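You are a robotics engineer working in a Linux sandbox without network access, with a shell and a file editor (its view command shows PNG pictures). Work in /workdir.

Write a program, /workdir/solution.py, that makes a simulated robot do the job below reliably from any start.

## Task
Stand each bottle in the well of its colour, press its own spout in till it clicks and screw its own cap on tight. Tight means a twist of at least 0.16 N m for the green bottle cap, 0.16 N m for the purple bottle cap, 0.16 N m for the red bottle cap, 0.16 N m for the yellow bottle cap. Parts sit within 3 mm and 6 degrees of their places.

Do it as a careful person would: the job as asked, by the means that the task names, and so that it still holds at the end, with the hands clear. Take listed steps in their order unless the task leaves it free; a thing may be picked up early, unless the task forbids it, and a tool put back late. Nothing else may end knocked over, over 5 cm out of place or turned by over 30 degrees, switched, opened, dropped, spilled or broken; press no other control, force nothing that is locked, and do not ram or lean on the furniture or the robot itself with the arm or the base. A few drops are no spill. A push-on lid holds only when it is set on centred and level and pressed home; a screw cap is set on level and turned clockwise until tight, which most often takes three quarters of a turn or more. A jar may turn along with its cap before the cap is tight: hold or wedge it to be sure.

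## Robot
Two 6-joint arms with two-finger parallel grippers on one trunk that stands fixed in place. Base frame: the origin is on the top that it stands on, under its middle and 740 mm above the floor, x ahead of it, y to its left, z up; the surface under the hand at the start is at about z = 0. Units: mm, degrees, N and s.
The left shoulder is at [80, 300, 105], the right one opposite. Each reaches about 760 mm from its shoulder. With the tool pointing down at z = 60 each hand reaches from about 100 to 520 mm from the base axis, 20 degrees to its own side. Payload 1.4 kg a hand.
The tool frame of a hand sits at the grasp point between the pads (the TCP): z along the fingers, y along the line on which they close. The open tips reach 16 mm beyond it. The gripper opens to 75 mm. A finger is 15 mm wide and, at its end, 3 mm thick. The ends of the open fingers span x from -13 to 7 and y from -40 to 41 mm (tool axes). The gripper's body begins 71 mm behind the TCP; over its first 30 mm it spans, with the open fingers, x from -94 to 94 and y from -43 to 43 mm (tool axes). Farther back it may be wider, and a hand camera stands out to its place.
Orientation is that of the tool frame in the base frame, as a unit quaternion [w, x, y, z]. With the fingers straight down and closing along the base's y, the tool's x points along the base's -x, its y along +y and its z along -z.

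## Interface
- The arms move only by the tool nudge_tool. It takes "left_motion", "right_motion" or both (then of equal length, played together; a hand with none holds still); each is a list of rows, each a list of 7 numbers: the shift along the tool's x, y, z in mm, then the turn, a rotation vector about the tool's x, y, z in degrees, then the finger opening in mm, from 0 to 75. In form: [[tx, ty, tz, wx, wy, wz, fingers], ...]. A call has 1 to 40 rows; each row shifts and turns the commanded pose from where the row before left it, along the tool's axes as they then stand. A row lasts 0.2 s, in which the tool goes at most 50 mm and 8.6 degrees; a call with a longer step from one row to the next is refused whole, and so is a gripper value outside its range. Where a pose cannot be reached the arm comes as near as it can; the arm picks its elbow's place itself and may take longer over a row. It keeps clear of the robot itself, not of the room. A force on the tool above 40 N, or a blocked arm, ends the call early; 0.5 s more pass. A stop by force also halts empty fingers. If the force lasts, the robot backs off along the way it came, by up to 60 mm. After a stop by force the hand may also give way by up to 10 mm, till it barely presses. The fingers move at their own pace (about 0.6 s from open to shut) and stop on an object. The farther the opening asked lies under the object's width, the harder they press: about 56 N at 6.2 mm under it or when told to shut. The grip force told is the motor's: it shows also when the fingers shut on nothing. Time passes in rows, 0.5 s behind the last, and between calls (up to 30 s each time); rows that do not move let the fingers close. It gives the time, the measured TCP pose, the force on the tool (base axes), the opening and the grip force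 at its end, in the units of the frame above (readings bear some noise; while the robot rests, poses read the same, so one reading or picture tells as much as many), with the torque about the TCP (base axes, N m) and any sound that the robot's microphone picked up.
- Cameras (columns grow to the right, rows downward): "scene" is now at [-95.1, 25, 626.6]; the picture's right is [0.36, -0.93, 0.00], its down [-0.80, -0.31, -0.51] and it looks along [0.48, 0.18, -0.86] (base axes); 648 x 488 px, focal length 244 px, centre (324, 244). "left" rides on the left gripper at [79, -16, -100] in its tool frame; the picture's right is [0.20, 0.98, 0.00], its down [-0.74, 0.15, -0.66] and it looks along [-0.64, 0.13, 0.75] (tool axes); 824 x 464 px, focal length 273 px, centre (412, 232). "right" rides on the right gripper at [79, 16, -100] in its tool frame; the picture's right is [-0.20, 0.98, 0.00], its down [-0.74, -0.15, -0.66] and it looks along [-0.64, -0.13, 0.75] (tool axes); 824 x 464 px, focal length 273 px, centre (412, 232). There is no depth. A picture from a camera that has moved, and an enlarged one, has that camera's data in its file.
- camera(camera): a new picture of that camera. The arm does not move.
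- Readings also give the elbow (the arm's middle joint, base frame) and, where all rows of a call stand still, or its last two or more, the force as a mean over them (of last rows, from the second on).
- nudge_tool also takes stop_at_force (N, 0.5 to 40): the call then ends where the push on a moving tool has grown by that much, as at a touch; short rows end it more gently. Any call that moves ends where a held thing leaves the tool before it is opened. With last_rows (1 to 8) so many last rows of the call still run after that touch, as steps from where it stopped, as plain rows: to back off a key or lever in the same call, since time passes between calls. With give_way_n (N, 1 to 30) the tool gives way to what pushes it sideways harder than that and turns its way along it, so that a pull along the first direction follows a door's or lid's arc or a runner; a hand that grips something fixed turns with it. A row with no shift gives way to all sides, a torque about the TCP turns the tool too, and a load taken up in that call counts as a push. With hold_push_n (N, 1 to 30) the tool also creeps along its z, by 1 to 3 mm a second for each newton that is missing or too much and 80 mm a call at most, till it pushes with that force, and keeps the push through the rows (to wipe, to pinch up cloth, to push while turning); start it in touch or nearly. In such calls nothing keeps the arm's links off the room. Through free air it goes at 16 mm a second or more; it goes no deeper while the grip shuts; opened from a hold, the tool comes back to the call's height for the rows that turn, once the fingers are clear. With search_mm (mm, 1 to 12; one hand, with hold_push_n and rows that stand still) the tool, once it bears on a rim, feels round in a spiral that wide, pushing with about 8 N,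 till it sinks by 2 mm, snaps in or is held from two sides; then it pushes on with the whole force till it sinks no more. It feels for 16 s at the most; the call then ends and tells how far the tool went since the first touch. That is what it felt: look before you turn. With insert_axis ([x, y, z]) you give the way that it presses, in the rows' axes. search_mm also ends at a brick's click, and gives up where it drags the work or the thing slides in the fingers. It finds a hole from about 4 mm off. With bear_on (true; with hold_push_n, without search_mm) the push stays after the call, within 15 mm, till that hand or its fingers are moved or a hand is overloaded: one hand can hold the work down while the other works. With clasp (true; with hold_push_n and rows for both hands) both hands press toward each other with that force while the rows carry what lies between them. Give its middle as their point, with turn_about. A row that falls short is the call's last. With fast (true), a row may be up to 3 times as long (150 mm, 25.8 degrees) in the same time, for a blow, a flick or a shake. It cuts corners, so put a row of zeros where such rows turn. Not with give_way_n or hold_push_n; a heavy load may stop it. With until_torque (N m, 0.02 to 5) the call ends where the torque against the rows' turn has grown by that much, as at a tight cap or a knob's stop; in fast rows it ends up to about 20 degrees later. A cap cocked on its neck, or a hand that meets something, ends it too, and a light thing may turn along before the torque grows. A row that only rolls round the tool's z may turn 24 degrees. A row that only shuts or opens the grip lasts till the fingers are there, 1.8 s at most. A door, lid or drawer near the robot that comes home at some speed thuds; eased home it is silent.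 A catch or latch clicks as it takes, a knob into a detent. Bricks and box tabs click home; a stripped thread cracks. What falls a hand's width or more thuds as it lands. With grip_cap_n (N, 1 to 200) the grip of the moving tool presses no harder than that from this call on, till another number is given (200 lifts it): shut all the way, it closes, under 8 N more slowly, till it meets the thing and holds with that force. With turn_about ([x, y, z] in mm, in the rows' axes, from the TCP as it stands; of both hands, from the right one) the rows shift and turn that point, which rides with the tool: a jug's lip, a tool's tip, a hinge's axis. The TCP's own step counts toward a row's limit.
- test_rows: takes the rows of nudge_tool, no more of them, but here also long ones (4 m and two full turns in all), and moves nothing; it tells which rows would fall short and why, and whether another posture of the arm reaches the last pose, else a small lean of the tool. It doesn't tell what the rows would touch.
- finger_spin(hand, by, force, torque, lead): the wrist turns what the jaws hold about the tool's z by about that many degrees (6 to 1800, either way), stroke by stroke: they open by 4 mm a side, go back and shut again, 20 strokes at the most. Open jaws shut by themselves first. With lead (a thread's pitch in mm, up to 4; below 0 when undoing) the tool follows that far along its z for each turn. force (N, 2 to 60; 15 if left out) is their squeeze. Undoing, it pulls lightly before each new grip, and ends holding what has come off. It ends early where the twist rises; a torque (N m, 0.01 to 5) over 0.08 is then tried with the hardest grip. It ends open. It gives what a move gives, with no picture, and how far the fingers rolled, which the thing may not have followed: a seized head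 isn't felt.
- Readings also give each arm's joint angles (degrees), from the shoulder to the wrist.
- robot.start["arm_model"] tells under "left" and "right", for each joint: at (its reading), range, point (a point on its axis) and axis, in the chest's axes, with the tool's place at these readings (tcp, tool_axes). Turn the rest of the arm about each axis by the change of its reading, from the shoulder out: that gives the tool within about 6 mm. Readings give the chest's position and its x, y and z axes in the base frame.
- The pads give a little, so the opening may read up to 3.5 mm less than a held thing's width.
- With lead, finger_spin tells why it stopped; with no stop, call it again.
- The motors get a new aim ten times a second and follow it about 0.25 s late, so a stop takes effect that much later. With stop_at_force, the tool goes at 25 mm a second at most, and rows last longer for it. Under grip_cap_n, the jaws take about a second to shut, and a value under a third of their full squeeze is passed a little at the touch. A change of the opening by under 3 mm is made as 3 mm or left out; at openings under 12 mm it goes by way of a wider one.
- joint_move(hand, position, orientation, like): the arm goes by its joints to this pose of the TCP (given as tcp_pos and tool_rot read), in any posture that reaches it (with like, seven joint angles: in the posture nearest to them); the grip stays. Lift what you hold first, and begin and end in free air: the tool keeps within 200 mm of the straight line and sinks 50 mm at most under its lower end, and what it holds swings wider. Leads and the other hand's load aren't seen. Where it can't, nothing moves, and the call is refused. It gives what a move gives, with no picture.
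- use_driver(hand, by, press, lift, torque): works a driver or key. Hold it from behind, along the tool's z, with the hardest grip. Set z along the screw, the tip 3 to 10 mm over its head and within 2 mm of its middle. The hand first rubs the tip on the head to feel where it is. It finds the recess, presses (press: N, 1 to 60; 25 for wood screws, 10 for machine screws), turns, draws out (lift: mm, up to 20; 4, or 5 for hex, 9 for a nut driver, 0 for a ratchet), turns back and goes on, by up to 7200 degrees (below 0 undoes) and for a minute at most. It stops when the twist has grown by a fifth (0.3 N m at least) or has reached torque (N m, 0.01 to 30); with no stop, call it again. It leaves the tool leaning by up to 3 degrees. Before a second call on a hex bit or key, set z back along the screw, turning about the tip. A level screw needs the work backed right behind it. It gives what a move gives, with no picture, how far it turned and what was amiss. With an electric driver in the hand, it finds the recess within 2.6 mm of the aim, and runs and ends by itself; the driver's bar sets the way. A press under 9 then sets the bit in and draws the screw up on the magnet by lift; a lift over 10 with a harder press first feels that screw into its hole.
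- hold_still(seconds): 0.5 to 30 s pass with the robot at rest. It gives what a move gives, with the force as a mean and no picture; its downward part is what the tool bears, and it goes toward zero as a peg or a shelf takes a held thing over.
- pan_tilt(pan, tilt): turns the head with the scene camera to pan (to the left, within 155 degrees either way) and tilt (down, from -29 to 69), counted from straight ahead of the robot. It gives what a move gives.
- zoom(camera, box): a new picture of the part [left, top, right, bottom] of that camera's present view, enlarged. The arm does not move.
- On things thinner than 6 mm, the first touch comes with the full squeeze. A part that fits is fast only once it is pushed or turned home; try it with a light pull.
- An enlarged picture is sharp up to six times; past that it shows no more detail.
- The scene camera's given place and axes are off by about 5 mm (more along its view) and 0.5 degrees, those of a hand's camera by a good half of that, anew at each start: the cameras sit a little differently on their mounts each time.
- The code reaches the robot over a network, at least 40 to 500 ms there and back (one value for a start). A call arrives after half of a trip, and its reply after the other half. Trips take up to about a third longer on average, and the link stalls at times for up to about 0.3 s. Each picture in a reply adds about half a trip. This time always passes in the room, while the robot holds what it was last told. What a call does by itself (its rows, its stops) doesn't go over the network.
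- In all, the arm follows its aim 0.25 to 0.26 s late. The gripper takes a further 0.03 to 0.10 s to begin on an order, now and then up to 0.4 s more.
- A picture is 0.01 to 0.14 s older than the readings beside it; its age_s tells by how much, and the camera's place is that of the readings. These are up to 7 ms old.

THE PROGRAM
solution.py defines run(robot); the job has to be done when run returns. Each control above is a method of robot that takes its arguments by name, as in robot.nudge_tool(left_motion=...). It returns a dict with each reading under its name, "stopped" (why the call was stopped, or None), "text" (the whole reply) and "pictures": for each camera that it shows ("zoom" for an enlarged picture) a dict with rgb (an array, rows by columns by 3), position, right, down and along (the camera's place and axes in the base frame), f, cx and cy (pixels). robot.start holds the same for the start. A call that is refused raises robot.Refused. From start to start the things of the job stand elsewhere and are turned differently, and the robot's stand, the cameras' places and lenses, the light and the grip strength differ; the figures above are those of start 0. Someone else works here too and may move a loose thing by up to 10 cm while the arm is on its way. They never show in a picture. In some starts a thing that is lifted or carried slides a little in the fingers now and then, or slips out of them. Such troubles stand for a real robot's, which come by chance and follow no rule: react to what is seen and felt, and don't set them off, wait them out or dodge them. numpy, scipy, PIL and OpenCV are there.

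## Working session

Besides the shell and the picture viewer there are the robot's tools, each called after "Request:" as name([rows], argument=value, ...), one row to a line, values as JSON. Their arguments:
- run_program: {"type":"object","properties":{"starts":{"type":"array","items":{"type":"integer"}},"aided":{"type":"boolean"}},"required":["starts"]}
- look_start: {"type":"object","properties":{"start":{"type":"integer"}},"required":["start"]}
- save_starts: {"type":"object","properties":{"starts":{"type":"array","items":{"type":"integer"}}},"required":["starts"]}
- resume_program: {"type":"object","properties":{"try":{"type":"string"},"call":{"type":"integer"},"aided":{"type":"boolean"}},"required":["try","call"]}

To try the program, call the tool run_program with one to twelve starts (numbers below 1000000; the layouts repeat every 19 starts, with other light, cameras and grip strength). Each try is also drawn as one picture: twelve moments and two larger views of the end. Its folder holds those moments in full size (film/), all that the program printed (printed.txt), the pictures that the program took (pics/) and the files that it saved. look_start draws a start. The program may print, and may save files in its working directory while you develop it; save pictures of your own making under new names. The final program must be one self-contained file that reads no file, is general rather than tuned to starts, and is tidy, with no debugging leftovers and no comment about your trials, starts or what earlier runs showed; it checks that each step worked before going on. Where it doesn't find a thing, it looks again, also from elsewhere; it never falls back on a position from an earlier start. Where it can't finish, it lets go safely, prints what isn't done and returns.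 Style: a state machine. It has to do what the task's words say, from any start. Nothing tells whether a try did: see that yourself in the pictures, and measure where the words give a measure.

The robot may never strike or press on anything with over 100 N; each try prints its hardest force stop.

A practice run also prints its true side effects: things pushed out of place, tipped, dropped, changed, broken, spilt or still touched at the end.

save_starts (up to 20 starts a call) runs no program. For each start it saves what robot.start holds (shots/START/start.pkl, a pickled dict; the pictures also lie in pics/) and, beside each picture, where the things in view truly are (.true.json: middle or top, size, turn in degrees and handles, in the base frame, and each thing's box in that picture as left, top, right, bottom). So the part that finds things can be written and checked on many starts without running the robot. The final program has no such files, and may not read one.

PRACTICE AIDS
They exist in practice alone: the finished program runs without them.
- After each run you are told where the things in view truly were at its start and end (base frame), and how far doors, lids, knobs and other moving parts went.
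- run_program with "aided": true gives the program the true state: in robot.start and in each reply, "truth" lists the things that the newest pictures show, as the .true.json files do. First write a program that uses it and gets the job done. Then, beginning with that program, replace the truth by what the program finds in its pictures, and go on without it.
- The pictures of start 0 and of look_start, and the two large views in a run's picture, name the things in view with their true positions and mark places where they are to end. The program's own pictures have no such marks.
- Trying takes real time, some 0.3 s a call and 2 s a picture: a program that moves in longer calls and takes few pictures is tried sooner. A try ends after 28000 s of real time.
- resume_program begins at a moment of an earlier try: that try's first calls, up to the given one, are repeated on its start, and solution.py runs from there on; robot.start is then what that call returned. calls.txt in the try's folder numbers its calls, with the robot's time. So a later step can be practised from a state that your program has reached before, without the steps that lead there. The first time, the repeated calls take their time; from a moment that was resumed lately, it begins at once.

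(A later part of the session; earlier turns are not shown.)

```bash
cd /workdir && cat src/60_planner.py
```

```text
# ---------------------------------------------------------------- planning

FAR = 40.0                      # clearances are not told apart beyond this
OWN_GAP = 8.0                   # the robot keeps this far from itself
JOINT_TRAVEL = np.array([6, 5, 4, 3, 2.5, 1.2])                 # rough mm for each degree


def hand_spheres(sign, opening):
    """Spheres (x, y, z, radius) that cover a hand, in the tool's frame."""
    spheres = []
    for z in (14.6, 10, 4, -4, -14, -26, -40, -56):
        radius = np.interp(z, (-56, -15, 16), (13, 5, 1.3))
        edge = -4.3 - 0.907 * (16 - z) if z > -50 else -98
        spheres += [[x, side * (opening / 2 + radius), z, radius] for side in (1, -1)
                    for x in np.linspace(edge + 1.3 * radius, 7 - radius, 3 + (z < -20))]
    spheres += [[x, y, -76, 14] for x in (-84, -58, -32, -5) for y in (-38, 0, 38)]
    spheres += [[x, -sign * y, -107, 12] for x, y in ((10, 6), (35, 10), (60, 14))]
    camera = shift(87, -sign * 17, -109) @ turn(Z, -11.5 * sign) @ turn(Y, -41)
    spheres += [[*corner, 8] for corner in apply(camera, grid(*[[-7, 7]] * 3))]
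    return np.array(spheres + [[-44, 0, -108, 36], [-44, 0, -160, 40]])


LINK_SPHERES = (np.array([[0, 0, 130, 45], [0, 0, 200, 50], [0, 0, 264, 62]]),
                np.array([[60, 0, 55, 42], [125, 0, 60, 38], [185, 0, 60, 38]]),
                np.array([[0, 0, 0, 45], [74, 0, 50, 40]]))


def robot_solids():
    solids = [solid(58, 58, 0, 50, 58), solid(32, 32, 0, 700, 32)]
    for y in (300, -300):
        solids += [solid(42, 105, 0, 22, 0, shift(60, y)), solid(60, 60, 0, 140, 60, shift(65, y))]
    return solids


def skin(shape):
    """Points all over a part, as spheres without size."""
    points = [apply(at, prism(half[0], half[1], corner, -half[2] * share, half[2] * share)[3::6])
              for at, half, corner in shape.solids for share in ((1, 0.33) if half[2] > 15 else (1,))]
    return np.insert(np.vstack(points), 3, 0, 1)


class Space:
    """The room that one arm has to move in, with a part in its hand or not."""

    def __init__(self, world, arm, other_arm, changes=None, load=None):
        """`changes` gives other poses for some things, or None to leave them out."""
        self.arm, self.load = arm, load
        self.solids = [(at, np.add(half, OWN_GAP), corner + OWN_GAP) for at, half, corner in robot_solids() + other_arm]
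        for thing in world.things():
            pose = (changes or {}).get(thing, thing.pose)
            if pose is not None and thing.held is None:
                self.solids += [(pose @ at, half, corner) for at, half, corner in thing.shape.solids]
        if world.leaflet.pose is not None and world.rack.pose is not None:
            wall = apply(inv(world.rack.pose) @ world.leaflet.pose, [0, 195, 0])[1]
            self.solids.append(solid(2000, 200, 0, 2000, 0, world.rack.pose @ shift(y=wall + 200 * np.sign(wall))))

    def distances(self, centres, radii):
        """From each sphere to the nearest solid."""
        points, radii = centres.reshape(-1, 3), np.broadcast_to(radii, centres.shape[:-1]).ravel()
        gaps = np.full(len(points), FAR)
        low, high = (points - radii[:, None] - FAR).T.copy(), (points + radii[:, None] + FAR).T.copy()
        for at, half, corner in self.solids:
            extent = np.abs(at[:3, :3]) @ half
            near = np.flatnonzero(low[Z] < at[Z, 3] + extent[Z])
            for axis in (X, Y):
                near = near[(low[axis, near] < at[axis, 3] + extent[axis]) & (high[axis, near] > at[axis, 3] - extent[axis])]
            if len(near):
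                over = np.abs((points[near] - at[:3, 3]) @ at[:3, :3]) - half
                flat = over[:, :2] + corner
                aside = norm(np.maximum(flat, 0)) + np.minimum(flat.max(1), 0) - corner
                gap = np.hypot(np.maximum(aside, 0), np.maximum(over[:, 2], 0)) + np.minimum(np.maximum(aside, over[:, 2]), 0)
                gaps[near] = np.minimum(gaps[near], gap - radii[near])
        return gaps.reshape(centres.shape[:-1])

    def clearances(self, q, opening):
        """For each posture, the gap to the things and the robot itself, and the gap to the table."""
        frames = self.arm.frames(q)
        hand = hand_spheres(self.arm.sign, opening)
        if self.load is not None:
            points = skin(self.load.shape)
            hand = np.vstack([hand, np.column_stack([apply(self.load.held, points[:, :3]), points[:, 3]])])
        spheres = (*LINK_SPHERES, hand)
        centres = np.concatenate([apply(frame, group[:, :3]) for frame, group in zip(frames, spheres)], 1)
        radii = np.vstack(spheres)[:, 3]
        beside = apply(inv(frames[0]) @ frames[3], hand[:, :3])
        beside[..., Z] -= np.clip(beside[..., Z], 0, 264)
        own = (norm(beside) - hand[:, 3] - 45 - OWN_GAP).min(1)
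        return np.minimum(self.distances(centres, radii).min(1), own), (centres[..., Z] - radii).min(1)

    def gaps(self, q, opening):
        """For each posture, the least gap; far below 0 where it isn't allowed at all."""
        gaps = np.full(len(q), -99.0)
        allowed = joint_reserve(q) > -1
        if self.load is not None and self.load.kind == 'bottle' and self.load.upright:
            allowed[allowed] = tilt(self.arm.tool(q[allowed]) @ self.load.held) < 16
        if allowed.any():
            gaps[allowed] = np.minimum(*self.clearances(q[allowed], opening))
        return gaps

    def route(self, goal, opening, gap):
        """Joint-space corners of a free way to the goal, or None. Near its ends the gap may be less."""
        ends = np.array([np.clip(self.arm.q, LOWEST, HIGHEST), goal])
        end_gaps, end_places = self.gaps(ends, opening), self.arm.tool(ends)[:, :3, 3]
        if end_gaps[1] < 0:
            return None

        def free(q):
            away = norm(self.arm.tool(q)[:, None, :3, 3] - end_places)
            return self.gaps(q, opening) >= np.minimum(gap, (end_gaps - 1 + 0.15 * away).min(1))

        def joined(a, b):
            return free(np.linspace(a, b, int(norm((b - a) * JOINT_TRAVEL) / 10) + 3)).all()

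        if joined(*ends):
            return ends[1:]
        for count in (60, 150, 300):
            shares = np.clip(RNG.uniform(-0.3, 1.3, (12 * count, 1)), 0, 1)
            spread = RNG.uniform(0.1, 1, shares.shape) * [14, 18, 22, 28, 22, 30] * (count / 60)**0.4
            nodes = ends[0] + shares * (ends[1] - ends[0]) + spread * (RNG.normal(size=spread.shape) - [0, 0.4, 0, 0, 0, 0])
            nodes = np.vstack([ends, nodes[free(nodes)][:count]])
            lengths = norm((nodes[:, None] - nodes) * JOINT_TRAVEL) + 25
            checked = set()
            for _ in range(2 * count):
                distance, before = dijkstra(lengths, indices=0, return_predecessors=True)
                if np.isinf(distance[1]):
                    break
                way = [1]
                while way[0]:
                    way.insert(0, before[way[0]])
                for a, b in zip(way, way[1:]):
                    if (a, b) not in checked and not joined(nodes[a], nodes[b]):
                        lengths[a, b] = lengths[b, a] = np.inf
                        break
                    checked.add((a, b))
                else:
                    return nodes[way[1:]]
        return None


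class Hold:
    """A way to hold a part: the tool's pose in the part's frame, at each spin that comes to the same."""

    def __init__(self, width, tool, spins, cost=0.0):
        self.width, self.spins, self.cost = width, spins, cost
        self.tools = turn(Z, spins) @ tool


def pinch(height, depth, lean, across=1.0):
    """The fingers close on a part's axis at a height, `depth` along them. A lean above 0 puts the camera low."""
    return shift(z=height) @ turn(Y, 180 - lean) @ shift(-across, 0, -depth)


def end_pinches(length, depth):
    return [shift(z=length / 2) @ turn(X, way) @ shift(-1, 0, -depth) for way in (90, -90)]


ANY_SPIN, SQUARE_SPINS = np.arange(0, 360, 15), np.arange(0, 360, 90)
FLAT_LEANS = np.array([-155, -150, -145, -140, -130, 130, 140, 145, 150, 155])

# Holds with which a part can be fitted, and further ones that serve only to lay it elsewhere.
HOLDS = {
    'bottle': [Hold(36, pinch(57, 0, lean, -2), SQUARE_SPINS, abs(lean - 25) / 30) for lean in range(-90, 91, 10)]
    + [Hold(23, turn(Z, spin) @ pinch(81, 9, lean), SQUARE_SPINS, 3 + abs(lean - 30) / 40)
       for lean in range(10, 91, 10) for spin in range(0, 90, 15)],
    'spout': [Hold(20.4, pinch(15.5, 10, lean), ANY_SPIN, abs(lean - 65) / 25 if lean > -10 else 2.5 + abs(lean + 55) / 20)
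              for lean in range(-120, 121, 10)],
    'cap': [Hold(32, pinch(30, 5, lean), ANY_SPIN, abs(lean - 60) / 30 if lean > -10 else 1.5 + abs(lean + 55) / 30)
            for lean in range(-120, 121, 10)]}
SPARE_HOLDS = {
    'bottle': [Hold(23, turn(Z, spin) @ pinch(height, 13.5, lean), SQUARE_SPINS, 6 + (height - 82) / 2)
               for height, leans in ((82, (70, 74, 78)), (85, (78, 80)), (88, (80, 81, 82)))
               for lean in leans for spin in range(0, 90, 6)],
    'spout': [Hold(20.4, pinch(14.5, depth, lean), ANY_SPIN, depth / 4)
              for lean in (*FLAT_LEANS, *(FLAT_LEANS + 180)) for depth in (11, 15)]
    + [Hold(10, pinch(21.5, 15, lean), ANY_SPIN, 4) for lean in range(-30, 31, 15)]
    + [Hold(13.5, pinch(4, 12, lean), ANY_SPIN, 5) for lean in range(-150, 151, 15) if abs(lean) > 50]
    + [Hold(32, tool, ANY_SPIN, 5) for depth in (10, 14) for tool in end_pinches(32, depth)],
    'cap': [Hold(32, pinch(height, 11, lean), ANY_SPIN, 3) for lean in (*FLAT_LEANS, *(FLAT_LEANS + 180))
            for height in (7, 22, 37)]
    + [Hold(44, turn(Z, spin) @ tool, ANY_SPIN, 3 + depth / 6)
       for depth in (5, 12, 18) for tool in end_pinches(44, depth) for spin in (0, 5, 10)]}
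PRESS_HOLDS = [Hold(0, pinch(18.8, 16, lean, 3), ANY_SPIN, abs(lean - 10) / 5) for lean in range(5, 36, 5)]
SCREW_HOLDS = [Hold(32, pinch(28, 4, lean), ANY_SPIN, abs(lean - 15) / 10) for lean in range(10, 41, 5)]
RISES = np.array([0, 8, 20, 35])
SKEWS = np.array([0, -12, 12, -24, 24])                         # a part turns square as the fingers close


def hold_costs(space, poses, holds, rises=RISES, back=0.5, spares=(14, 7), most_roll=35):
    """What each hold costs at each spin, for a part at these poses, and the opening to come with."""
    tools = poses[..., None, None, :, :] @ np.array([hold.tools for hold in holds])
    roll = np.degrees(np.arcsin(np.minimum(np.abs(tools[..., Z, Y]), 1)))
    q = np.full(roll.shape + (len(rises), 6), np.nan)
    level = (roll < most_roll) & (tools[..., Z, Z] < 0.3)
    q[level] = space.arm.joints(raised(tools[level][:, None], rises, back))
    reserve = joint_reserve(q).min(-1)
    widths = np.array([[hold.width] for hold in holds]) + 0 * roll
    costs, openings = np.full(roll.shape, np.inf), np.zeros(roll.shape)
    for width in np.unique(widths):
        for spare in spares:
            rest = (widths == width) & (reserve > 0.5) & (costs > 3)
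            if rest.any():
                gap, table = (gaps.reshape(-1, len(rises)).min(1)
                              for gaps in space.clearances(q[rest].reshape(-1, 6), width + spare))
                cost = np.where((gap > 0) & (table > 0.5), 12 / spare + 8 * np.exp(-np.abs(gap) / 4), np.inf)
                openings[rest] = np.where(cost < costs[rest], width + spare, openings[rest])
                costs[rest] = np.minimum(cost, costs[rest])
    strain = np.nan_to_num((q[..., 0, 4] / 70)**2 + (q[..., 0, 5] / 130)**2)
    return costs + 3 * np.exp(-np.maximum(reserve, 0) / 4) + roll / 8 + strain, openings


def lookouts(space, points, height, count):
    """Free postures, all above a height, in which the hand's camera looks down on one of the points."""
    around = turn(Z, RNG.uniform(0, 360, count)) @ turn(X, RNG.uniform(128, 180, count)) @ turn(Z, RNG.uniform(0, 360, count))
    aside = turn(X, RNG.uniform(-28, -10, count)) @ turn(Y, RNG.uniform(-20, 20, count))
    cameras = shift(*RNG.choice(points, count).T) @ around @ shift(z=-RNG.uniform(150, 330, count)) @ aside
    q = space.arm.joints(cameras @ inv(space.arm.mount))
    q = q[joint_reserve(q) > 3]
    return q[(np.transpose(space.clearances(q, OPEN)) > (35, height)).all(1)] if len(q) else q


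class Move:
    """A part's way in one hand: how it is taken, and where it is set down."""

    def __init__(self, cost, part, arm, hold, tool, opening):
        self.cost, self.part, self.arm, self.hold, self.tool, self.opening = cost, part, arm, hold, tool, opening
        self.goal = None                                        # None stands for the part's own place
        self.troubles = 0


def cheapest(moves):
    return min((move for move in moves if move and move.cost < np.inf), key=lambda move: move.cost, default=None)


class Planner:
    """Chooses what to move next, with which arm and hold."""

    def __init__(self, world, arms):
        self.world, self.arms = world, arms
        self.failed = []                                        # moves that did not work out

    @property
    def able(self):
        return [arm for arm in self.arms if arm.calibrated]

    def other(self, arm):
        return self.arms[1 - self.arms.index(arm)]

    def space(self, arm, changes=None, load=None, now=False):
        """The arm's room, with the other arm where it is now or else parked."""
        other = self.other(arm)
        return Space(self.world, arm, other.solids(other.q if now else other.parking), changes, load)

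    def filled_rack(self):
        return {bottle: self.world.seat(bottle) for bottle in self.world.of_kind('bottle') if not bottle.placed}

    def picks(self, arm, part, holds, changes=None, skews=SKEWS[:1], like=None):
        """The best way to take the part with each of the holds; one like a given move is preferred."""
        changes = changes or {}
        poses = shift(*part.middle) @ turn(Z, skews) @ shift(*-part.middle) @ part.pose
        costs, openings = hold_costs(self.space(arm, {**changes, part: None}), poses[:1], holds)
        if len(skews) > 1:
            more = hold_costs(self.space(arm, changes), poses[1:], holds, spares=(16, 24))
            costs, openings = np.vstack([costs, more[0] + np.abs(skews[1:, None, None]) / 8]), np.vstack([openings, more[1]])
        tools = poses[:, None, None] @ np.array([hold.tools for hold in holds])
        for move in self.failed:
            if move.part is part and move.arm is arm:
                costs += 3 * (norm((tools - move.tool)[..., :3, :3]).max(-1) < 0.3) * (norm(tools[..., :3, 3] - move.tool[:3, 3]) < 15)
        if like:
            costs += np.minimum(8 * norm((tools - like.tool)[..., :3, :3]).max(-1), 2)
        moves = []
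        for i, hold in enumerate(holds):
            skew, spin = np.unravel_index(costs[:, i].argmin(), costs[:, i].shape)
            moves.append(Move(costs[skew, i, spin] + hold.cost, part, arm, hold, tools[skew, i, spin], openings[skew, i, spin]))
        return moves

    def any_picks(self, part, changes=None):
        """Ways to take the part at all, the best first."""
        moves = []
        for holds, skews in ((HOLDS[part.kind], SKEWS[:1]), (HOLDS[part.kind] + SPARE_HOLDS[part.kind], SKEWS)):
            if not moves or moves[0].cost > 6:
                moves = sorted((move for arm in self.able for move in self.picks(arm, part, holds, changes, skews)
                                if move.cost < np.inf), key=lambda move: move.cost)
        return moves

    def seat_costs(self, arm, part, holds, changes=None):
        """What it costs to fit the part with each hold at each spin, and the opening to leave with."""
        rises = np.linspace(0, WAY_IN[part.kind] + 12, 5)
        return hold_costs(self.space(arm, {**(changes or {}), part: None}), self.world.seat(part), holds, rises, 0)

    def direct(self, part, like=None):
        """The best move that brings the part straight to its place."""
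        if self.world.in_the_way(part):
            return None
        holds, moves = HOLDS[part.kind], []
        for arm in [like.arm] if like else self.able:
            seat_costs = self.seat_costs(arm, part, holds)[0].min(1)
            holds_left = [hold for hold, cost in zip(holds, seat_costs) if cost < np.inf]
            if holds_left:
                for move, cost in zip(self.picks(arm, part, holds_left, skews=SKEWS[:3], like=like), seat_costs[seat_costs < np.inf]):
                    move.cost += cost
                    moves.append(move)
        return cheapest(moves)

    def spots(self, part):
        """Free poses on the table to lay a part down in, each with the cost of fitting it from there."""
        rests = turn(Z, np.arange(0, 90, 15)) if part.kind == 'bottle' else np.vstack(
            [turn(Z, np.arange(0, 360, 30)) @ part.shape.lying, [np.eye(4)] * 2])
        places = self.world.rack.pose @ shift(*RNG.uniform((-280, -200), (280, 200), (1200, 2)).T)
        changes = {part: None}
        room = self.space(self.arms[0], changes).distances(places[:, :3, 3] + [0, 0, 15], 45)
        poses = places[np.argsort(-np.minimum(room, 20), kind='stable')[:min(400, (room > 0).sum())]]
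        poses = poses @ RNG.choice(rests, len(poses))
        changes = {**self.filled_rack(), part: None}
        costs = 25 + norm(poses[:, :2, 3] - self.world.rack.pose[:2, 3] / 2) / 30
        for arm in self.able:
            holds = HOLDS[part.kind]
            seat_costs = self.seat_costs(arm, part, holds, changes)[0].min(1) + [hold.cost for hold in holds]
            best = [i for i in np.argsort(seat_costs)[:10] if seat_costs[i] < np.inf]
            if best:
                picks = hold_costs(self.space(arm, changes), poses, [holds[i] for i in best], spares=(14,), most_roll=10)[0]
                costs = np.minimum(costs, (picks.min(2) + seat_costs[best]).min(1))
        return poses, costs + 2 * (part.kind == 'spout') * (tilt(poses) < 1)

    def best_spot(self, arm, part, hold, spots):
        poses, costs = spots
        costs = costs + hold_costs(self.space(arm, {part: None}), poses, [hold], spares=(10,), most_roll=20)[0].min((1, 2))
        return costs.min(), poses[costs.argmin()]

    def staged(self, part):
        """The best move that lays the part down where it is easier to take."""
        moves = self.any_picks(part)
        moves = moves[:6] + moves[6::max(1, len(moves) // 8)]
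        spots = moves and self.spots(part)
        for move in moves:
            cost, move.goal = self.best_spot(move.arm, part, move.hold, spots)
            move.cost += cost
        return cheapest(moves)

    def pressing(self, spout):
        """The best way to come down on a spout's flange from above."""
        moves = []
        for arm in self.able:
            costs, _ = hold_costs(self.space(arm, {spout: None}), spout.pose, PRESS_HOLDS, RISES[:3], 0, (13,))
            for hold, row in zip(PRESS_HOLDS, costs):
                moves.append(Move(row.min() + hold.cost + arm.parked, spout, arm, hold,
                                  spout.pose @ hold.tools[row.argmin()], 13))
        return cheapest(moves)

    def screwing(self, cap):
        """The best way to turn a cap in strokes; the move's tool is at the start of one."""
        moves = []
        for arm in self.able:
            costs, _ = hold_costs(self.space(arm, {cap: None}), cap.pose, SCREW_HOLDS, np.array([-10, 6, 22]), 0, (12,))
            for steps in (2, 3, 4, 6, 8, 10, 12):
                worst = np.max([np.roll(costs, step, 1) for step in range(steps + 1)], 0)
                for hold, row in zip(SCREW_HOLDS, worst):
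                    moves.append(Move(row.min() + hold.cost + arm.parked + 24 / steps, cap, arm, hold,
                                      cap.pose @ hold.tools[row.argmin()], 44))
                    moves[-1].stroke = steps * ANY_SPIN[1]
        return cheapest(moves)

    def hemmed_in(self, part):
        """Whether the part will be much harder to take once the bottles stand in the rack."""
        later = cheapest(self.any_picks(part, self.filled_rack()))
        if later and later.cost < 7:
            return False
        now = cheapest(self.any_picks(part))
        return now and (not later or later.cost > now.cost + 2)

    def choose(self, parts):
        """The next move toward fitting one of these parts, or None."""
        loose = [part for part in self.world.parts.values() if part.pose is not None and part.pending and not part.placed]
        for part in loose if parts[0].kind == 'bottle' else ():
            if part.kind != 'bottle' and self.hemmed_in(part) and (move := self.staged(part)):
                return move
        move = cheapest(self.direct(part) for part in parts)
        if move and move.cost < 18:
            return move
        for part in parts:
            staged = None if self.world.in_the_way(part) else self.staged(part)
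            if staged and (not move or part is move.part and staged.cost < move.cost):
                return staged
        if move:
            return move
        places = np.array([part.middle for part in parts] + [self.world.seat(part)[:3, 3] for part in parts])
        distances = {other: norm((places - other.middle)[:, :2]).min() for other in loose if other.tries < 3}
        blockers = [other for other in sorted(distances, key=distances.get) if distances[other] < 110]
        return next(filter(None, map(self.staged, blockers)), None)
```

```bash
cd /workdir && cat src/40_world.py
```

```text
# ---------------------------------------------------------------- what is where

def flipped(part, pose):
    """The same outline with the two ends changed over."""
    return pose @ shift(z=part.shape.height) @ turn(X, 180)


class World:
    def __init__(self):
        self.rack, self.board, self.leaflet = Thing('rack'), Thing('board'), Thing('leaflet')
        self.parts = {(kind, colour): Thing(kind, colour)
                      for kind in ('bottle', 'cap', 'spout') for colour in COLOURS}
        self.wells = {}

    def things(self):
        return [thing for thing in (self.rack, self.board, self.leaflet, *self.parts.values())
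                if thing.pose is not None]

    def missing(self):
        return [thing for thing in (self.rack, self.leaflet, *self.parts.values()) if thing.pose is None]

    def of_kind(self, kind):
        return [self.parts[kind, colour] for colour in COLOURS]

    def due(self):
        """The parts whose turn it is: the bottles, then their spouts, then their caps."""
        colours = list(COLOURS)
        for kind in ('bottle', 'spout', 'cap'):
            parts = [self.parts[kind, colour] for colour in colours]
            if any(part.pending and (part.pose is not None or part.searches < 3) for part in parts):
                return [part for part in parts if part.pending]
            colours = [part.colour for part in parts if part.done]
        return []

    def seat(self, part):
        """The pose in which a part comes to rest at its place, before it is pressed or screwed."""
        bottle = self.parts['bottle', part.colour]
        base = bottle.pose if bottle.placed and part is not bottle else self.rack.pose @ self.wells[part.colour]
        return base @ shift(z=RESTS_AT[part.kind])

    def place(self, part, spin):
        """Notes that a part has gone to its place."""
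        part.pose, part.placed = self.seat(part) @ spin, True
        if part.kind == 'bottle':
            sunk = RACK_TOP - WELL_FLOOR + 1
            self.wells[part.colour] = self.wells[part.colour] @ spin
            part.faces = [([prism(18, 18, 2.4, sunk, 69.5)], part.bits)]
            part.blinds = [*part.blinds, prism(18.3, 18.3, 2.4, 0, sunk + 0.5)]
        if part.kind == 'spout':
            part.faces = [(part.shape.pieces[1:], part.bits)]

    def in_the_way(self, part):
        """Whether a loose part lies in this one's place."""
        seat = apply(self.seat(part), part.shape.middle)
        return any(other is not part and other.pose is not None and not other.placed
                   and norm((other.middle - seat)[:2]) < 35 for other in self.parts.values())

    def floor(self, point):
        """The height of what a thing at this point would rest on."""
        x, y, _ = np.abs(apply(inv(self.rack.pose), point))
        if x < 145 and y < 34:
            return WELL_FLOOR if y < 19 and np.abs(x - np.array(WELL_X)).min() < 19 else RACK_TOP
        if self.board.pose is not None and (np.abs(apply(inv(self.board.pose), point))[:2] < (100, 25)).all():
            return self.board.shape.height
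        return 0.0

    def find_fixtures(self, view):
        """Finds the rack with the colours of its wells, the leaflet and the spout board."""
        labels = view.labels.copy()
        for thing, bits, least in ((self.rack, WOOD | PAINT, 0.8), (self.leaflet, WOOD | PAINT, 0.7),
                                   (self.board, WOOD, 0.7)):
            patches = blobs(view, labels, bits, 1000) if thing.pose is None else ()
            found = [pose for pixels in patches
                     for pose in likely_poses(view, labels, thing, np.eye(4), pixels, 4000, least)]
            if found:
                thing.pose = max(found, key=lambda pose: probe_shares(view, labels, thing, pose)[0])
                if thing is not self.leaflet:
                    thing.pose = Fit(view, [(thing, thing.pose, LEVEL)], reaches=(8, 5, 3, 2, 1)).poses[0]
                if thing is self.rack:
                    self.read_tags(view)
            if thing.pose is not None:
                view.wipe(labels, thing.faces, thing.pose, 3)

    def read_tags(self, view):
        points = apply(self.rack.pose @ shift(WELL_X), grid(np.arange(-20, 21, 4), [26, 30], [RACK_TOP]))
        seen = sample(view.labels, view.project(points)[0], cv2.INTER_NEAREST)
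        order = max(permutations(COLOURS), key=lambda order: sum(
            (row == COLOURS[colour]).sum() for row, colour in zip(seen, order)))
        self.wells = {colour: shift(x, 0, WELL_FLOOR) for colour, x in zip(order, WELL_X)}
        self.rack.faces[1:] = [([TAG + [x, 0, 0]], COLOURS[colour]) for colour, x in zip(order, WELL_X)]

    def search(self, view, labels, part, pixels):
        """The best way in which the part could lie or stand to make this patch, with a mark.

        The coarser the picture, the more the usual way to rest and the last known one are favoured.
        """
        coarse = np.clip(view.project(view.cast(pixels[:1], 15)[0])[1] / view.f - 0.5, 0, 0.5)
        rests = (np.eye(4), part.shape.lying) if part.kind == 'bottle' else (part.shape.lying, np.eye(4))
        guesses = [] if part.pose is None else [(part.pose, 0.3 * coarse + 0.02)]
        for height in (0.0, WELL_FLOOR, self.board.shape.height, RACK_TOP):
            if any(self.floor(point) == height for point in view.cast(RNG.choice(pixels, 12), height + 16)):
                for rest, bonus in zip(rests, (0.3 * coarse * (height == 0), 0)):
                    poses = likely_poses(view, labels, part, shift(z=height) @ rest, pixels, 1500, 0.3)
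                    guesses += [(pose, bonus) for pose in poses if self.floor(apply(pose, part.shape.middle)) == height]
        best = 0.0, None
        for pose, bonus in guesses:
            fit = Fit(view, [(part, pose, ON_TABLE)], reaches=(3, 2, 1, 1))
            met, bare = probe_shares(view, labels, part, fit.poses[0])
            explained = covered(view, part, fit.poses[0], pixels)
            mark = fit.agreement[0] + (met + explained) / 2 - bare + bonus
            if met > 0.4 and bare < 0.25 and explained > 0.55 and fit.agreement[0] > 0.25 and mark > best[0]:
                best = mark, fit.poses[0]
        return best

    def could_be_at(self, part, point):
        on_table = (np.abs(apply(inv(self.rack.pose), point)[:2]) < TABLE).all()
        return on_table and (part.pose is None or norm(point - part.middle) < 160)

    def update(self, view, doubted=None):
        """Finds the loose parts again: first where they were, else round about.

        A doubted part is searched for afresh, and given up if its place is bare.
        """
        labels = view.labels.copy()
        view.wipe(labels, self.rack.faces, self.rack.pose, 2)
        lost = []
        for part in self.parts.values():
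            if part.pose is None or part is doubted or not (part.placed or self.confirm(view, part)):
                lost.append(part)
            else:
                view.wipe(labels, part.faces, part.pose, 2)
        for part in lost:
            unexplained = labels.copy()
            if self.leaflet.pose is not None:
                view.wipe(unexplained, self.leaflet.faces, self.leaflet.pose, 3)
            found = [self.search(view, labels, part, pixels)
                     for pixels in blobs(view, unexplained, part.bits, part.shape.radius * part.shape.height / 4)
                     if self.could_be_at(part, view.cast(pixels, part.shape.height / 2).mean(0))]
            mark, pose = max(found, key=lambda hit: hit[0], default=(0, None))
            if mark > 0.9:
                self.record(view, part, pose)
                view.wipe(labels, part.faces, pose, 2)
            elif part is doubted and part.pose is not None and not self.confirm(view, part):
                part.forget()

    def sight(self, view, doubt, rack_spread=FIXED, keep=True):
        """Fits the camera, within its doubt, together with all that is in plain sight."""
        guesses = []
        for thing in self.things():
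            if thing is self.rack:
                guesses.append((thing, thing.pose, rack_spread))
            elif thing.placed and thing.kind == 'bottle':
                guesses.append((thing, self.seat(thing), SEATED))
            elif thing.held is None and not thing.placed and thing is not self.leaflet:
                if probe_shares(view, view.labels, thing, thing.pose)[0] > 0.2:
                    guesses.append((thing, thing.pose, ON_TABLE))
        fit = Fit(view, guesses, doubt, (3, 2, 1))
        guesses = [guess for guess, agreement in zip(guesses, fit.agreement)
                   if agreement > (0.5 if guess[2] is ON_TABLE else 0.2)]
        fit = Fit(view, guesses, doubt, (3, 2, 1, 0.6), fit.step)
        for (thing, _, _), pose in zip(guesses if keep else (), fit.poses):
            for part in self.parts.values():
                if thing.placed and part.placed and part.colour == thing.colour and part is not thing:
                    part.pose = pose @ inv(thing.pose) @ part.pose
            thing.pose = pose
        return fit

    def confirm(self, view, part):
        """Whether the picture shows the part where it was, or hides that place."""
        fit = Fit(view, [(part, part.pose, ON_TABLE)], reaches=(5, 3, 2, 1))
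        if fit.agreement[0] > 0.6 and probe_shares(view, view.labels, part, fit.poses[0])[0] > 0.85:
            self.record(view, part, fit.poses[0])
            return True
        return probe_shares(view, view.labels, part, part.pose)[1] < 0.25

    def record(self, view, part, pose):
        """Notes a part's pose; which end of a cap is open rests on all the pictures of it."""
        if part.kind == 'cap':
            agrees = 0
            if part.pose is not None and norm(part.middle - apply(pose, part.shape.middle)) < 20:
                agrees = np.round(part.pose[:3, 2] @ pose[:3, 2])
            evidence = rib_contrast(view, part, pose) + agrees * min(part.evidence, 0.6)
            pose, part.evidence = (pose if evidence >= 0 else flipped(part, pose)), abs(evidence)
        part.pose = pose
```

```bash
cd /workdir && cat src/30_vision.py
```

```text
# ---------------------------------------------------------------- vision

EDGE_NOISE = 0.2                # of an outline, per stretch of EDGE_STRETCH
EDGE_STRETCH = 8.0
FIXED = np.full(6, 1e-3)        # spreads of a pose: three shifts, three turns
ON_TABLE = np.array([20, 20, 0.3, 1, 1, 20])
SEATED = np.array([0.7, 0.7, 0.2, 0.3, 0.3, 1.5])
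LEVEL = np.array([20, 20, 1e-3, 1e-3, 1e-3, 20])


def white_of(rgb):
    """The colour cast of a picture, from its bright grey parts."""
    pixels = rgb[::3, ::3].reshape(-1, 3).astype(np.float32) + 1
    high, low = pixels.max(1), pixels.min(1)
    grey = (high > 0.75 * np.percentile(high, 90)) & (high - low < 0.25 * high) & (high < 250)
    if grey.sum() < 100:
        return np.ones(3)
    return np.median(pixels[grey] / pixels[grey].mean(1, keepdims=True), 0)


def camera_pose(picture):
    axes = np.column_stack([picture['right'], picture['down'], picture['along']])
    return make_pose(Rotation.from_matrix(axes), picture['position'])


def stitch(tiles):
    """Joins enlarged parts of one view into one picture."""
    cx, cy = (max(tile[key] for tile in tiles) for key in ('cx', 'cy'))
    corners = [(round(cy - tile['cy']), round(cx - tile['cx'])) for tile in tiles]
    height, width = tiles[0]['rgb'].shape[:2]
    rgb = np.zeros((*(np.max(corners, 0) + (height, width)), 3), np.uint8)
    for (top, left), tile in zip(corners, tiles):
        rgb[top:top + height, left:left + width] = tile['rgb']
    return dict(tiles[0], rgb=rgb, cx=cx, cy=cy)


def sample(image, pixels, how=cv2.INTER_LINEAR):
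    pixels = pixels.astype(np.float32)
    return cv2.remap(image, pixels[..., 0], pixels[..., 1], how, borderMode=cv2.BORDER_REPLICATE)


class View:
    """A picture with its camera's pose and a colour label for each pixel."""

    def __init__(self, picture, white, pose):
        self.pose, self.f = pose, picture['f']
        self.centre = np.array([picture['cx'], picture['cy']]) - 0.5
        self.size = np.array(picture['rgb'].shape[1::-1])
        self.rgb = cv2.GaussianBlur(picture['rgb'] / np.float32(white), (0, 0), 0.7)
        hue, saturation, value = cv2.split(cv2.cvtColor(self.rgb, cv2.COLOR_RGB2HSV))
        self.labels = np.where(value < 0.45 * np.percentile(value[::4, ::4], 80), DARK, PLAIN).astype(np.uint8)
        for bits, low, high, least in ((WOOD, 18, 40, 0.27), (1, 85, 135, 0.27), (2, 250, 300, 0.18),
                                       (4, 340, 370, 0.22), (8, 35.5, 55, 0.45)):
            self.labels[((hue - low) % 360 < high - low) & (saturation > least)
                        & (saturation * value > 12)] = bits

    def project(self, points):
        """Pixels and depths of points."""
        local = apply(inv(self.pose), points)
        depth = np.maximum(local[..., 2], 1e-3)
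        return self.centre + self.f * local[..., :2] / depth[..., None], depth

    def in_front(self, piece):
        """The vertices of that part of a convex piece which is in front of the lens."""
        depth = apply(inv(self.pose), piece)[:, Z] - 10
        front, behind = np.flatnonzero(depth > 0), np.flatnonzero(depth <= 0)
        shares = depth[front, None] / (depth[front, None] - depth[behind])
        cuts = piece[front, None] + shares[..., None] * (piece[behind] - piece[front, None])
        return np.vstack([piece[front], cuts.reshape(-1, 3)])

    def shows(self, pixels, border=0):
        return ((pixels >= border) & (pixels < self.size - 1 - border)).all(-1)

    def cast(self, pixels, height):
        """Where the rays through pixels come down to a height."""
        rays = np.insert((pixels - self.centre) / self.f, 2, 1, 1) @ self.pose[:3, :3].T
        length = (height - self.pose[2, 3]) / np.minimum(rays[:, 2], -1e-3)
        return self.pose[:3, 3] + length[:, None] * rays

    def wipe(self, labels, faces, pose, margin):
        """Takes the labels of some faces out, where these are in the picture."""
        for pieces, bits in faces:
            for piece in pieces:
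                pixels, depth = self.project(self.in_front(apply(pose, piece)))
                if len(pixels):
                    hull = cv2.convexHull(np.round(pixels).astype(np.int32))
                    mask = np.zeros_like(labels)
                    cv2.fillConvexPoly(mask, hull, bits)
                    cv2.polylines(mask, [hull], True, bits, 1 + min(99, int(2 * margin * self.f / depth.mean())))
                    labels &= ~mask


def probe_counts(view, labels, thing, poses):
    """For each pose, how many probes fall on their labels, on bare background, and in sight at all."""
    table = thing.shape.probes
    wanted = np.where(table[:, 6] > 0, table[:, 6], thing.bits).astype(np.uint8)
    pixels, _ = view.project(apply(poses, table[:, :3]))
    eye = apply(inv(poses), view.pose[:3, 3])
    facing = (eye @ table[:, 3:6].T - (table[:, :3] * table[:, 3:6]).sum(1)) / norm(eye)[:, None]
    weights = np.where(table[:, 3:6].any(1), np.maximum(facing - 0.1, 0), 1)
    seen = sample(labels, pixels, cv2.INTER_NEAREST) * view.shows(pixels)
    met = seen & wanted > 0
    return (weights * met).sum(-1), (weights * (~met & (seen == PLAIN))).sum(-1), weights.sum(-1) + 1e-6


def probe_shares(view, labels, thing, pose):
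    (met,), (bare,), (total,) = probe_counts(view, labels, thing, pose[None])
    return met / total, bare / total


def likely_poses(view, labels, thing, rest, pixels, tries, least):
    """Slides and turns the thing, resting as given, to the few places that suit this patch best."""
    table = thing.shape.probes
    anchors = table[table[:, 6] < PLAIN, :3]
    yaw = RNG.uniform(0, 360, tries)
    anchor = apply(turn(Z, yaw) @ rest, RNG.choice(anchors, (tries, 1)))[:, 0]
    places = np.column_stack([(view.cast(RNG.choice(pixels, tries), anchor[:, 2]) - anchor)[:, :2], yaw])

    def poses(places):
        return shift(places[:, 0], places[:, 1]) @ turn(Z, places[:, 2]) @ rest

    def score(places):
        met, bare, total = probe_counts(view, labels, thing, poses(places))
        return (met - bare / 2) / (np.percentile(total, 90) + 1e-6)

    size = np.ptp(anchors, axis=0).max()
    scores = score(places)
    sector = (yaw // 45).astype(int)
    places = places[[np.where(sector == i, scores, -9).argmax() for i in range(8)]]
    for scale in (1, 0.7, 0.5, 0.35, 0.25):
        steps = RNG.normal(size=(len(places), 60, 3)) * [size**0.5, size**0.5, 110 / size**0.5] * scale * 0.7
        steps[:, 0] = 0
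        tried = places[:, None] + steps
        scores = score(tried.reshape(-1, 3)).reshape(len(places), -1)
        places = tried[np.arange(len(places)), scores.argmax(1)]
    scores = scores.max(1)
    return [poses(places)[i] for i in np.argsort(-scores)[:4] if scores[i] > max(least, scores.max() - 0.15)]


def likely_step(view, things, covariance):
    """The step of the camera, within its doubt, that brings the things' probes onto their labels."""
    root, best = np.linalg.cholesky(covariance), np.zeros(6)
    for scale in (1.3, 0.6, 0.4, 0.25, 0.15):
        tried = best + scale * RNG.normal(size=(800, 6))
        moves = inv(nudged(np.eye(4), tried @ root.T, view.pose[:3, 3]))
        costs = 0.15 * norm(tried)**2
        for thing in things:
            met, bare, _ = probe_counts(view, view.labels, thing, moves @ thing.pose)
            costs += (bare - met) * (0.3 if thing.colour else 1)
        best = tried[np.argsort(costs)[:6]].mean(0)
    return root @ best


def blobs(view, labels, bits, least_area):
    """The pixels of each patch of these labels that is large enough, in mm^2 on the table."""
    count, index, stats, middles = cv2.connectedComponentsWithStats((labels & bits > 0).astype(np.uint8))
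    spots = view.cast(np.nan_to_num(middles), 15)
    area = stats[:, 4] * (view.project(spots)[1] / view.f)**2
    for i in 1 + np.flatnonzero(((area > least_area) & (stats[:, 4] > 20) & (norm(spots) < 1200))[1:]):
        left, top, width, height = stats[i, :4]
        yield np.argwhere(index[top:top + height, left:left + width] == i)[:, ::-1] + [left, top]


def covered(view, thing, pose, pixels):
    """The share of these pixels that the thing would cover."""
    mask = np.full_like(view.labels, thing.bits)
    view.wipe(mask, thing.faces, pose, 1)
    return (mask[pixels[:, 1], pixels[:, 0]] == 0).mean()


def outline(view, pieces, blinds=()):
    """Points on the outline of convex pieces, with the outward direction in the picture."""
    hulls = []
    for piece in [*pieces, *blinds]:
        piece = view.in_front(piece)
        if len(piece):
            pixels = view.project(piece)[0]
            order = cv2.convexHull(pixels.astype(np.float32), returnPoints=False).ravel()
            sides = np.roll(pixels[order], -1, 0) - pixels[order]
            hulls.append((piece[order], pixels[order], sides[:, ::-1] * [1, -1] / (norm(sides)[:, None] + 1e-9)))
    points, normals = [np.zeros((0, 3))], [np.zeros((0, 2))]
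    for corners, _, outward in hulls[:max(0, len(hulls) - len(blinds))]:
        sides = np.roll(corners, -1, 0) - corners
        ends = np.cumsum(norm(sides))
        along = np.arange(0.5, ends[-1], 1.0)
        i = np.searchsorted(ends, along)
        on = corners[i] + sides[i] * (1 - (ends[i] - along) / norm(sides)[i])[:, None]
        pixels = view.project(on)[0]
        free = view.shows(pixels, 4)
        for other, other_pixels, other_outward in hulls:
            if other is not corners:
                free &= ((pixels + outward[i]) @ other_outward.T - (other_pixels * other_outward).sum(1)).max(1) > 0.5
        points.append(on[free])
        normals.append(outward[i][free])
    return np.vstack(points), np.vstack(normals)


def find_edges(view, bits, pixels, normals, reach):
    """How far out along each normal the labels end, in pixels; NaN where no clear edge is near."""
    rows = np.arange(len(pixels))
    steps = np.arange(-np.ceil(reach) - 2, np.ceil(reach) + 3)
    labels = sample(view.labels, pixels[:, None] + steps[:, None] * normals[:, None], cv2.INTER_NEAREST)
    inside = labels & bits > 0
    ends = inside[:, :-3] & inside[:, 1:-2] & ~inside[:, 2:-1] & ~inside[:, 3:] & (labels[:, 3:] > 0)
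    nearest = np.where(ends, np.abs(steps[1:-2] + 0.5), np.inf).argmin(1)
    coarse = steps[nearest + 1] + 0.5
    fine = np.arange(-3.5, 3.6, 0.5)
    line = pixels[:, None] + (coarse[:, None] + fine)[..., None] * normals[:, None]
    colours = sum(sample(view.rgb, line + aside * normals[:, None, ::-1] * [1, -1]) for aside in (-1, 0, 1))
    slope = norm(colours[:, 2:] - colours[:, :-2])
    peak = slope[:, 1:-1].argmax(1) + 1
    before, top, after = (slope[rows, peak + i] for i in (-1, 0, 1))
    vertex = np.clip(0.5 * (before - after) / np.minimum(before - 2 * top + after, -1e-6), -1, 1)
    return np.where(ends[rows, nearest], coarse + fine[peak + 1] + 0.5 * vertex, np.nan)


def outline_misses(view, thing, pose, reach):
    """Outline points, the way outward at each, the gap to the edge, and whether nothing hides it."""
    found = [np.zeros((0, 8))]
    for pieces, bits in thing.faces:
        points, normals = outline(view, [apply(pose, piece) for piece in pieces],
                                  [apply(pose, piece) for piece in thing.blinds])
        if len(points):
            pixels, depth = view.project(points)
            gaps = find_edges(view, bits, pixels, normals, 1 + reach * view.f / np.median(depth))
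            lean = -(normals * (pixels - view.centre)).sum(1) / view.f
            ways = np.column_stack([normals, lean]) @ view.pose[:3, :3].T
            within = sample(view.labels, (pixels - 2 * normals)[None], cv2.INTER_NEAREST)[0]
            found.append(np.column_stack([points, ways, gaps * depth / view.f, within & (bits | PLAIN) > 0]))
    found = np.vstack(found)
    return found[:, :3], found[:, 3:6], found[:, 6], found[:, 7]


class Fit:
    """Moves a camera and things, each within its spread, till outlines lie on the picture's edges.

    `poses` and `agreement` (the share of the outline that was met) follow the order of
    `guesses`, which are (thing, pose, spread); `step` and `covariance` are the camera's.
    """

    def __init__(self, view, guesses, camera_covariance=np.diag(FIXED**2), reaches=(5, 3, 2, 1, 1),
                 first=np.zeros(6)):
        start = view.pose
        self.poses = [pose for _, pose, _ in guesses]
        pivots = [start[:3, 3]] + [apply(pose, thing.shape.middle) for thing, pose, _ in guesses]
        prior = np.diag(np.concatenate([np.zeros(6)] + [spread**-2.0 for _, _, spread in guesses]))
        prior[:6, :6] = inv(camera_covariance)
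        steps = np.append(first, np.zeros(len(prior) - 6))
        view.pose = nudged(start, first, pivots[0])
        for reach in reaches:
            rows, gaps, self.agreement = [np.zeros((0, len(prior)))], [[]], []
            for i, (thing, _, _) in enumerate(guesses, 1):
                points, ways, gap, in_sight = outline_misses(view, thing, self.poses[i - 1], reach)
                row = np.zeros((len(gap), len(prior)))
                for k, sign in ((0, -1), (i, 1)):
                    lever = points - pivots[k] - steps[6 * k:6 * k + 3]
                    row[:, 6 * k:6 * k + 6] = sign * np.hstack([ways, np.radians(np.cross(lever, ways))])
                slack = 0.5 + 0.5 * view.project(pivots[i])[1] / view.f
                self.agreement.append(np.nansum(np.exp(-0.5 * (gap / slack)**2)) / max((0.5 + 0.5 * in_sight).sum(), 50))
                rows.append(row[np.isfinite(gap)])
                gaps.append(gap[np.isfinite(gap)])
            rows, gaps, change = np.vstack(rows), np.concatenate(gaps), np.zeros(len(prior))
            for tolerance in reach * np.array([1, 0.5, 0.3, 0.3]):
                weights = 1 / (1 + ((gaps - rows @ change) / tolerance)**2)**2
                weights /= EDGE_STRETCH * max(EDGE_NOISE, reach / 8)**2
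                information = prior + rows.T @ (weights[:, None] * rows)
                change = np.linalg.solve(information, rows.T @ (weights * gaps) - prior @ steps)
            steps += change
            view.pose, *self.poses = (nudged(pose, step, pivot) for pose, step, pivot in zip(
                [start] + [pose for _, pose, _ in guesses], steps.reshape(-1, 6), pivots))
        self.step, self.covariance = steps[:6], inv(information)[:6, :6]
        self.camera, view.pose = view.pose, start


def rib_contrast(view, cap, pose):
    """Above 0 if the cap's ribs are at the end that this pose takes for the open one."""
    eye = apply(inv(pose), view.pose[:3, 3])
    angle = np.arctan2(eye[1], eye[0]) + np.radians(np.arange(-51, 52, 1.5))
    roughness = []
    for heights in (np.arange(3, 19), np.arange(26, 42)):
        points = np.column_stack([np.tile(16 * np.cos(angle), 16), np.tile(16 * np.sin(angle), 16),
                                  np.repeat(heights, len(angle))])
        pixels = view.project(apply(pose, points))[0].reshape(16, -1, 2)
        own = (sample(view.labels, pixels, cv2.INTER_NEAREST) == cap.bits) & view.shows(pixels)
        lines = sample(view.rgb, pixels).sum(2).reshape(2, 8, -1).mean(1)
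        own = own.reshape(2, 8, -1).all(1)
        bends = np.abs(lines[:, :-8] - 2 * lines[:, 4:-4] + lines[:, 8:])[own[:, :-8] & own[:, 4:-4] & own[:, 8:]]
        if len(bends) < 30:
            return 0.0
        roughness.append(np.percentile(bends, 60) + 1)
    return np.log(roughness[0] / roughness[1])


def take_picture(robot, camera, pose, points=None, margin=0.0):
    """A camera's whole picture, or the part that shows the points with a margin, enlarged."""
    if points is None:
        return robot.camera(camera=camera)['pictures'][camera]
    whole = robot.start['pictures'][camera]
    size = np.array(whole['rgb'].shape[1::-1])
    local = apply(inv(pose), np.atleast_2d(points))
    depth = np.maximum(local[:, 2:], 30)
    low, high = (np.clip(size / 2 + whole['f'] * (local[:, :2] + way) / depth, 0, size) for way in (-margin, margin))
    low, high = low.min(0), high.max(0)
    half = size / 2 * np.clip(((high - low) / size).max(), 1 / 6, 1)
    middle = np.clip((low + high) / 2, half, size - half)
    return robot.zoom(camera=camera, box=[round(edge) for edge in (*(middle - half), *(middle + half))])['pictures']['zoom']
```

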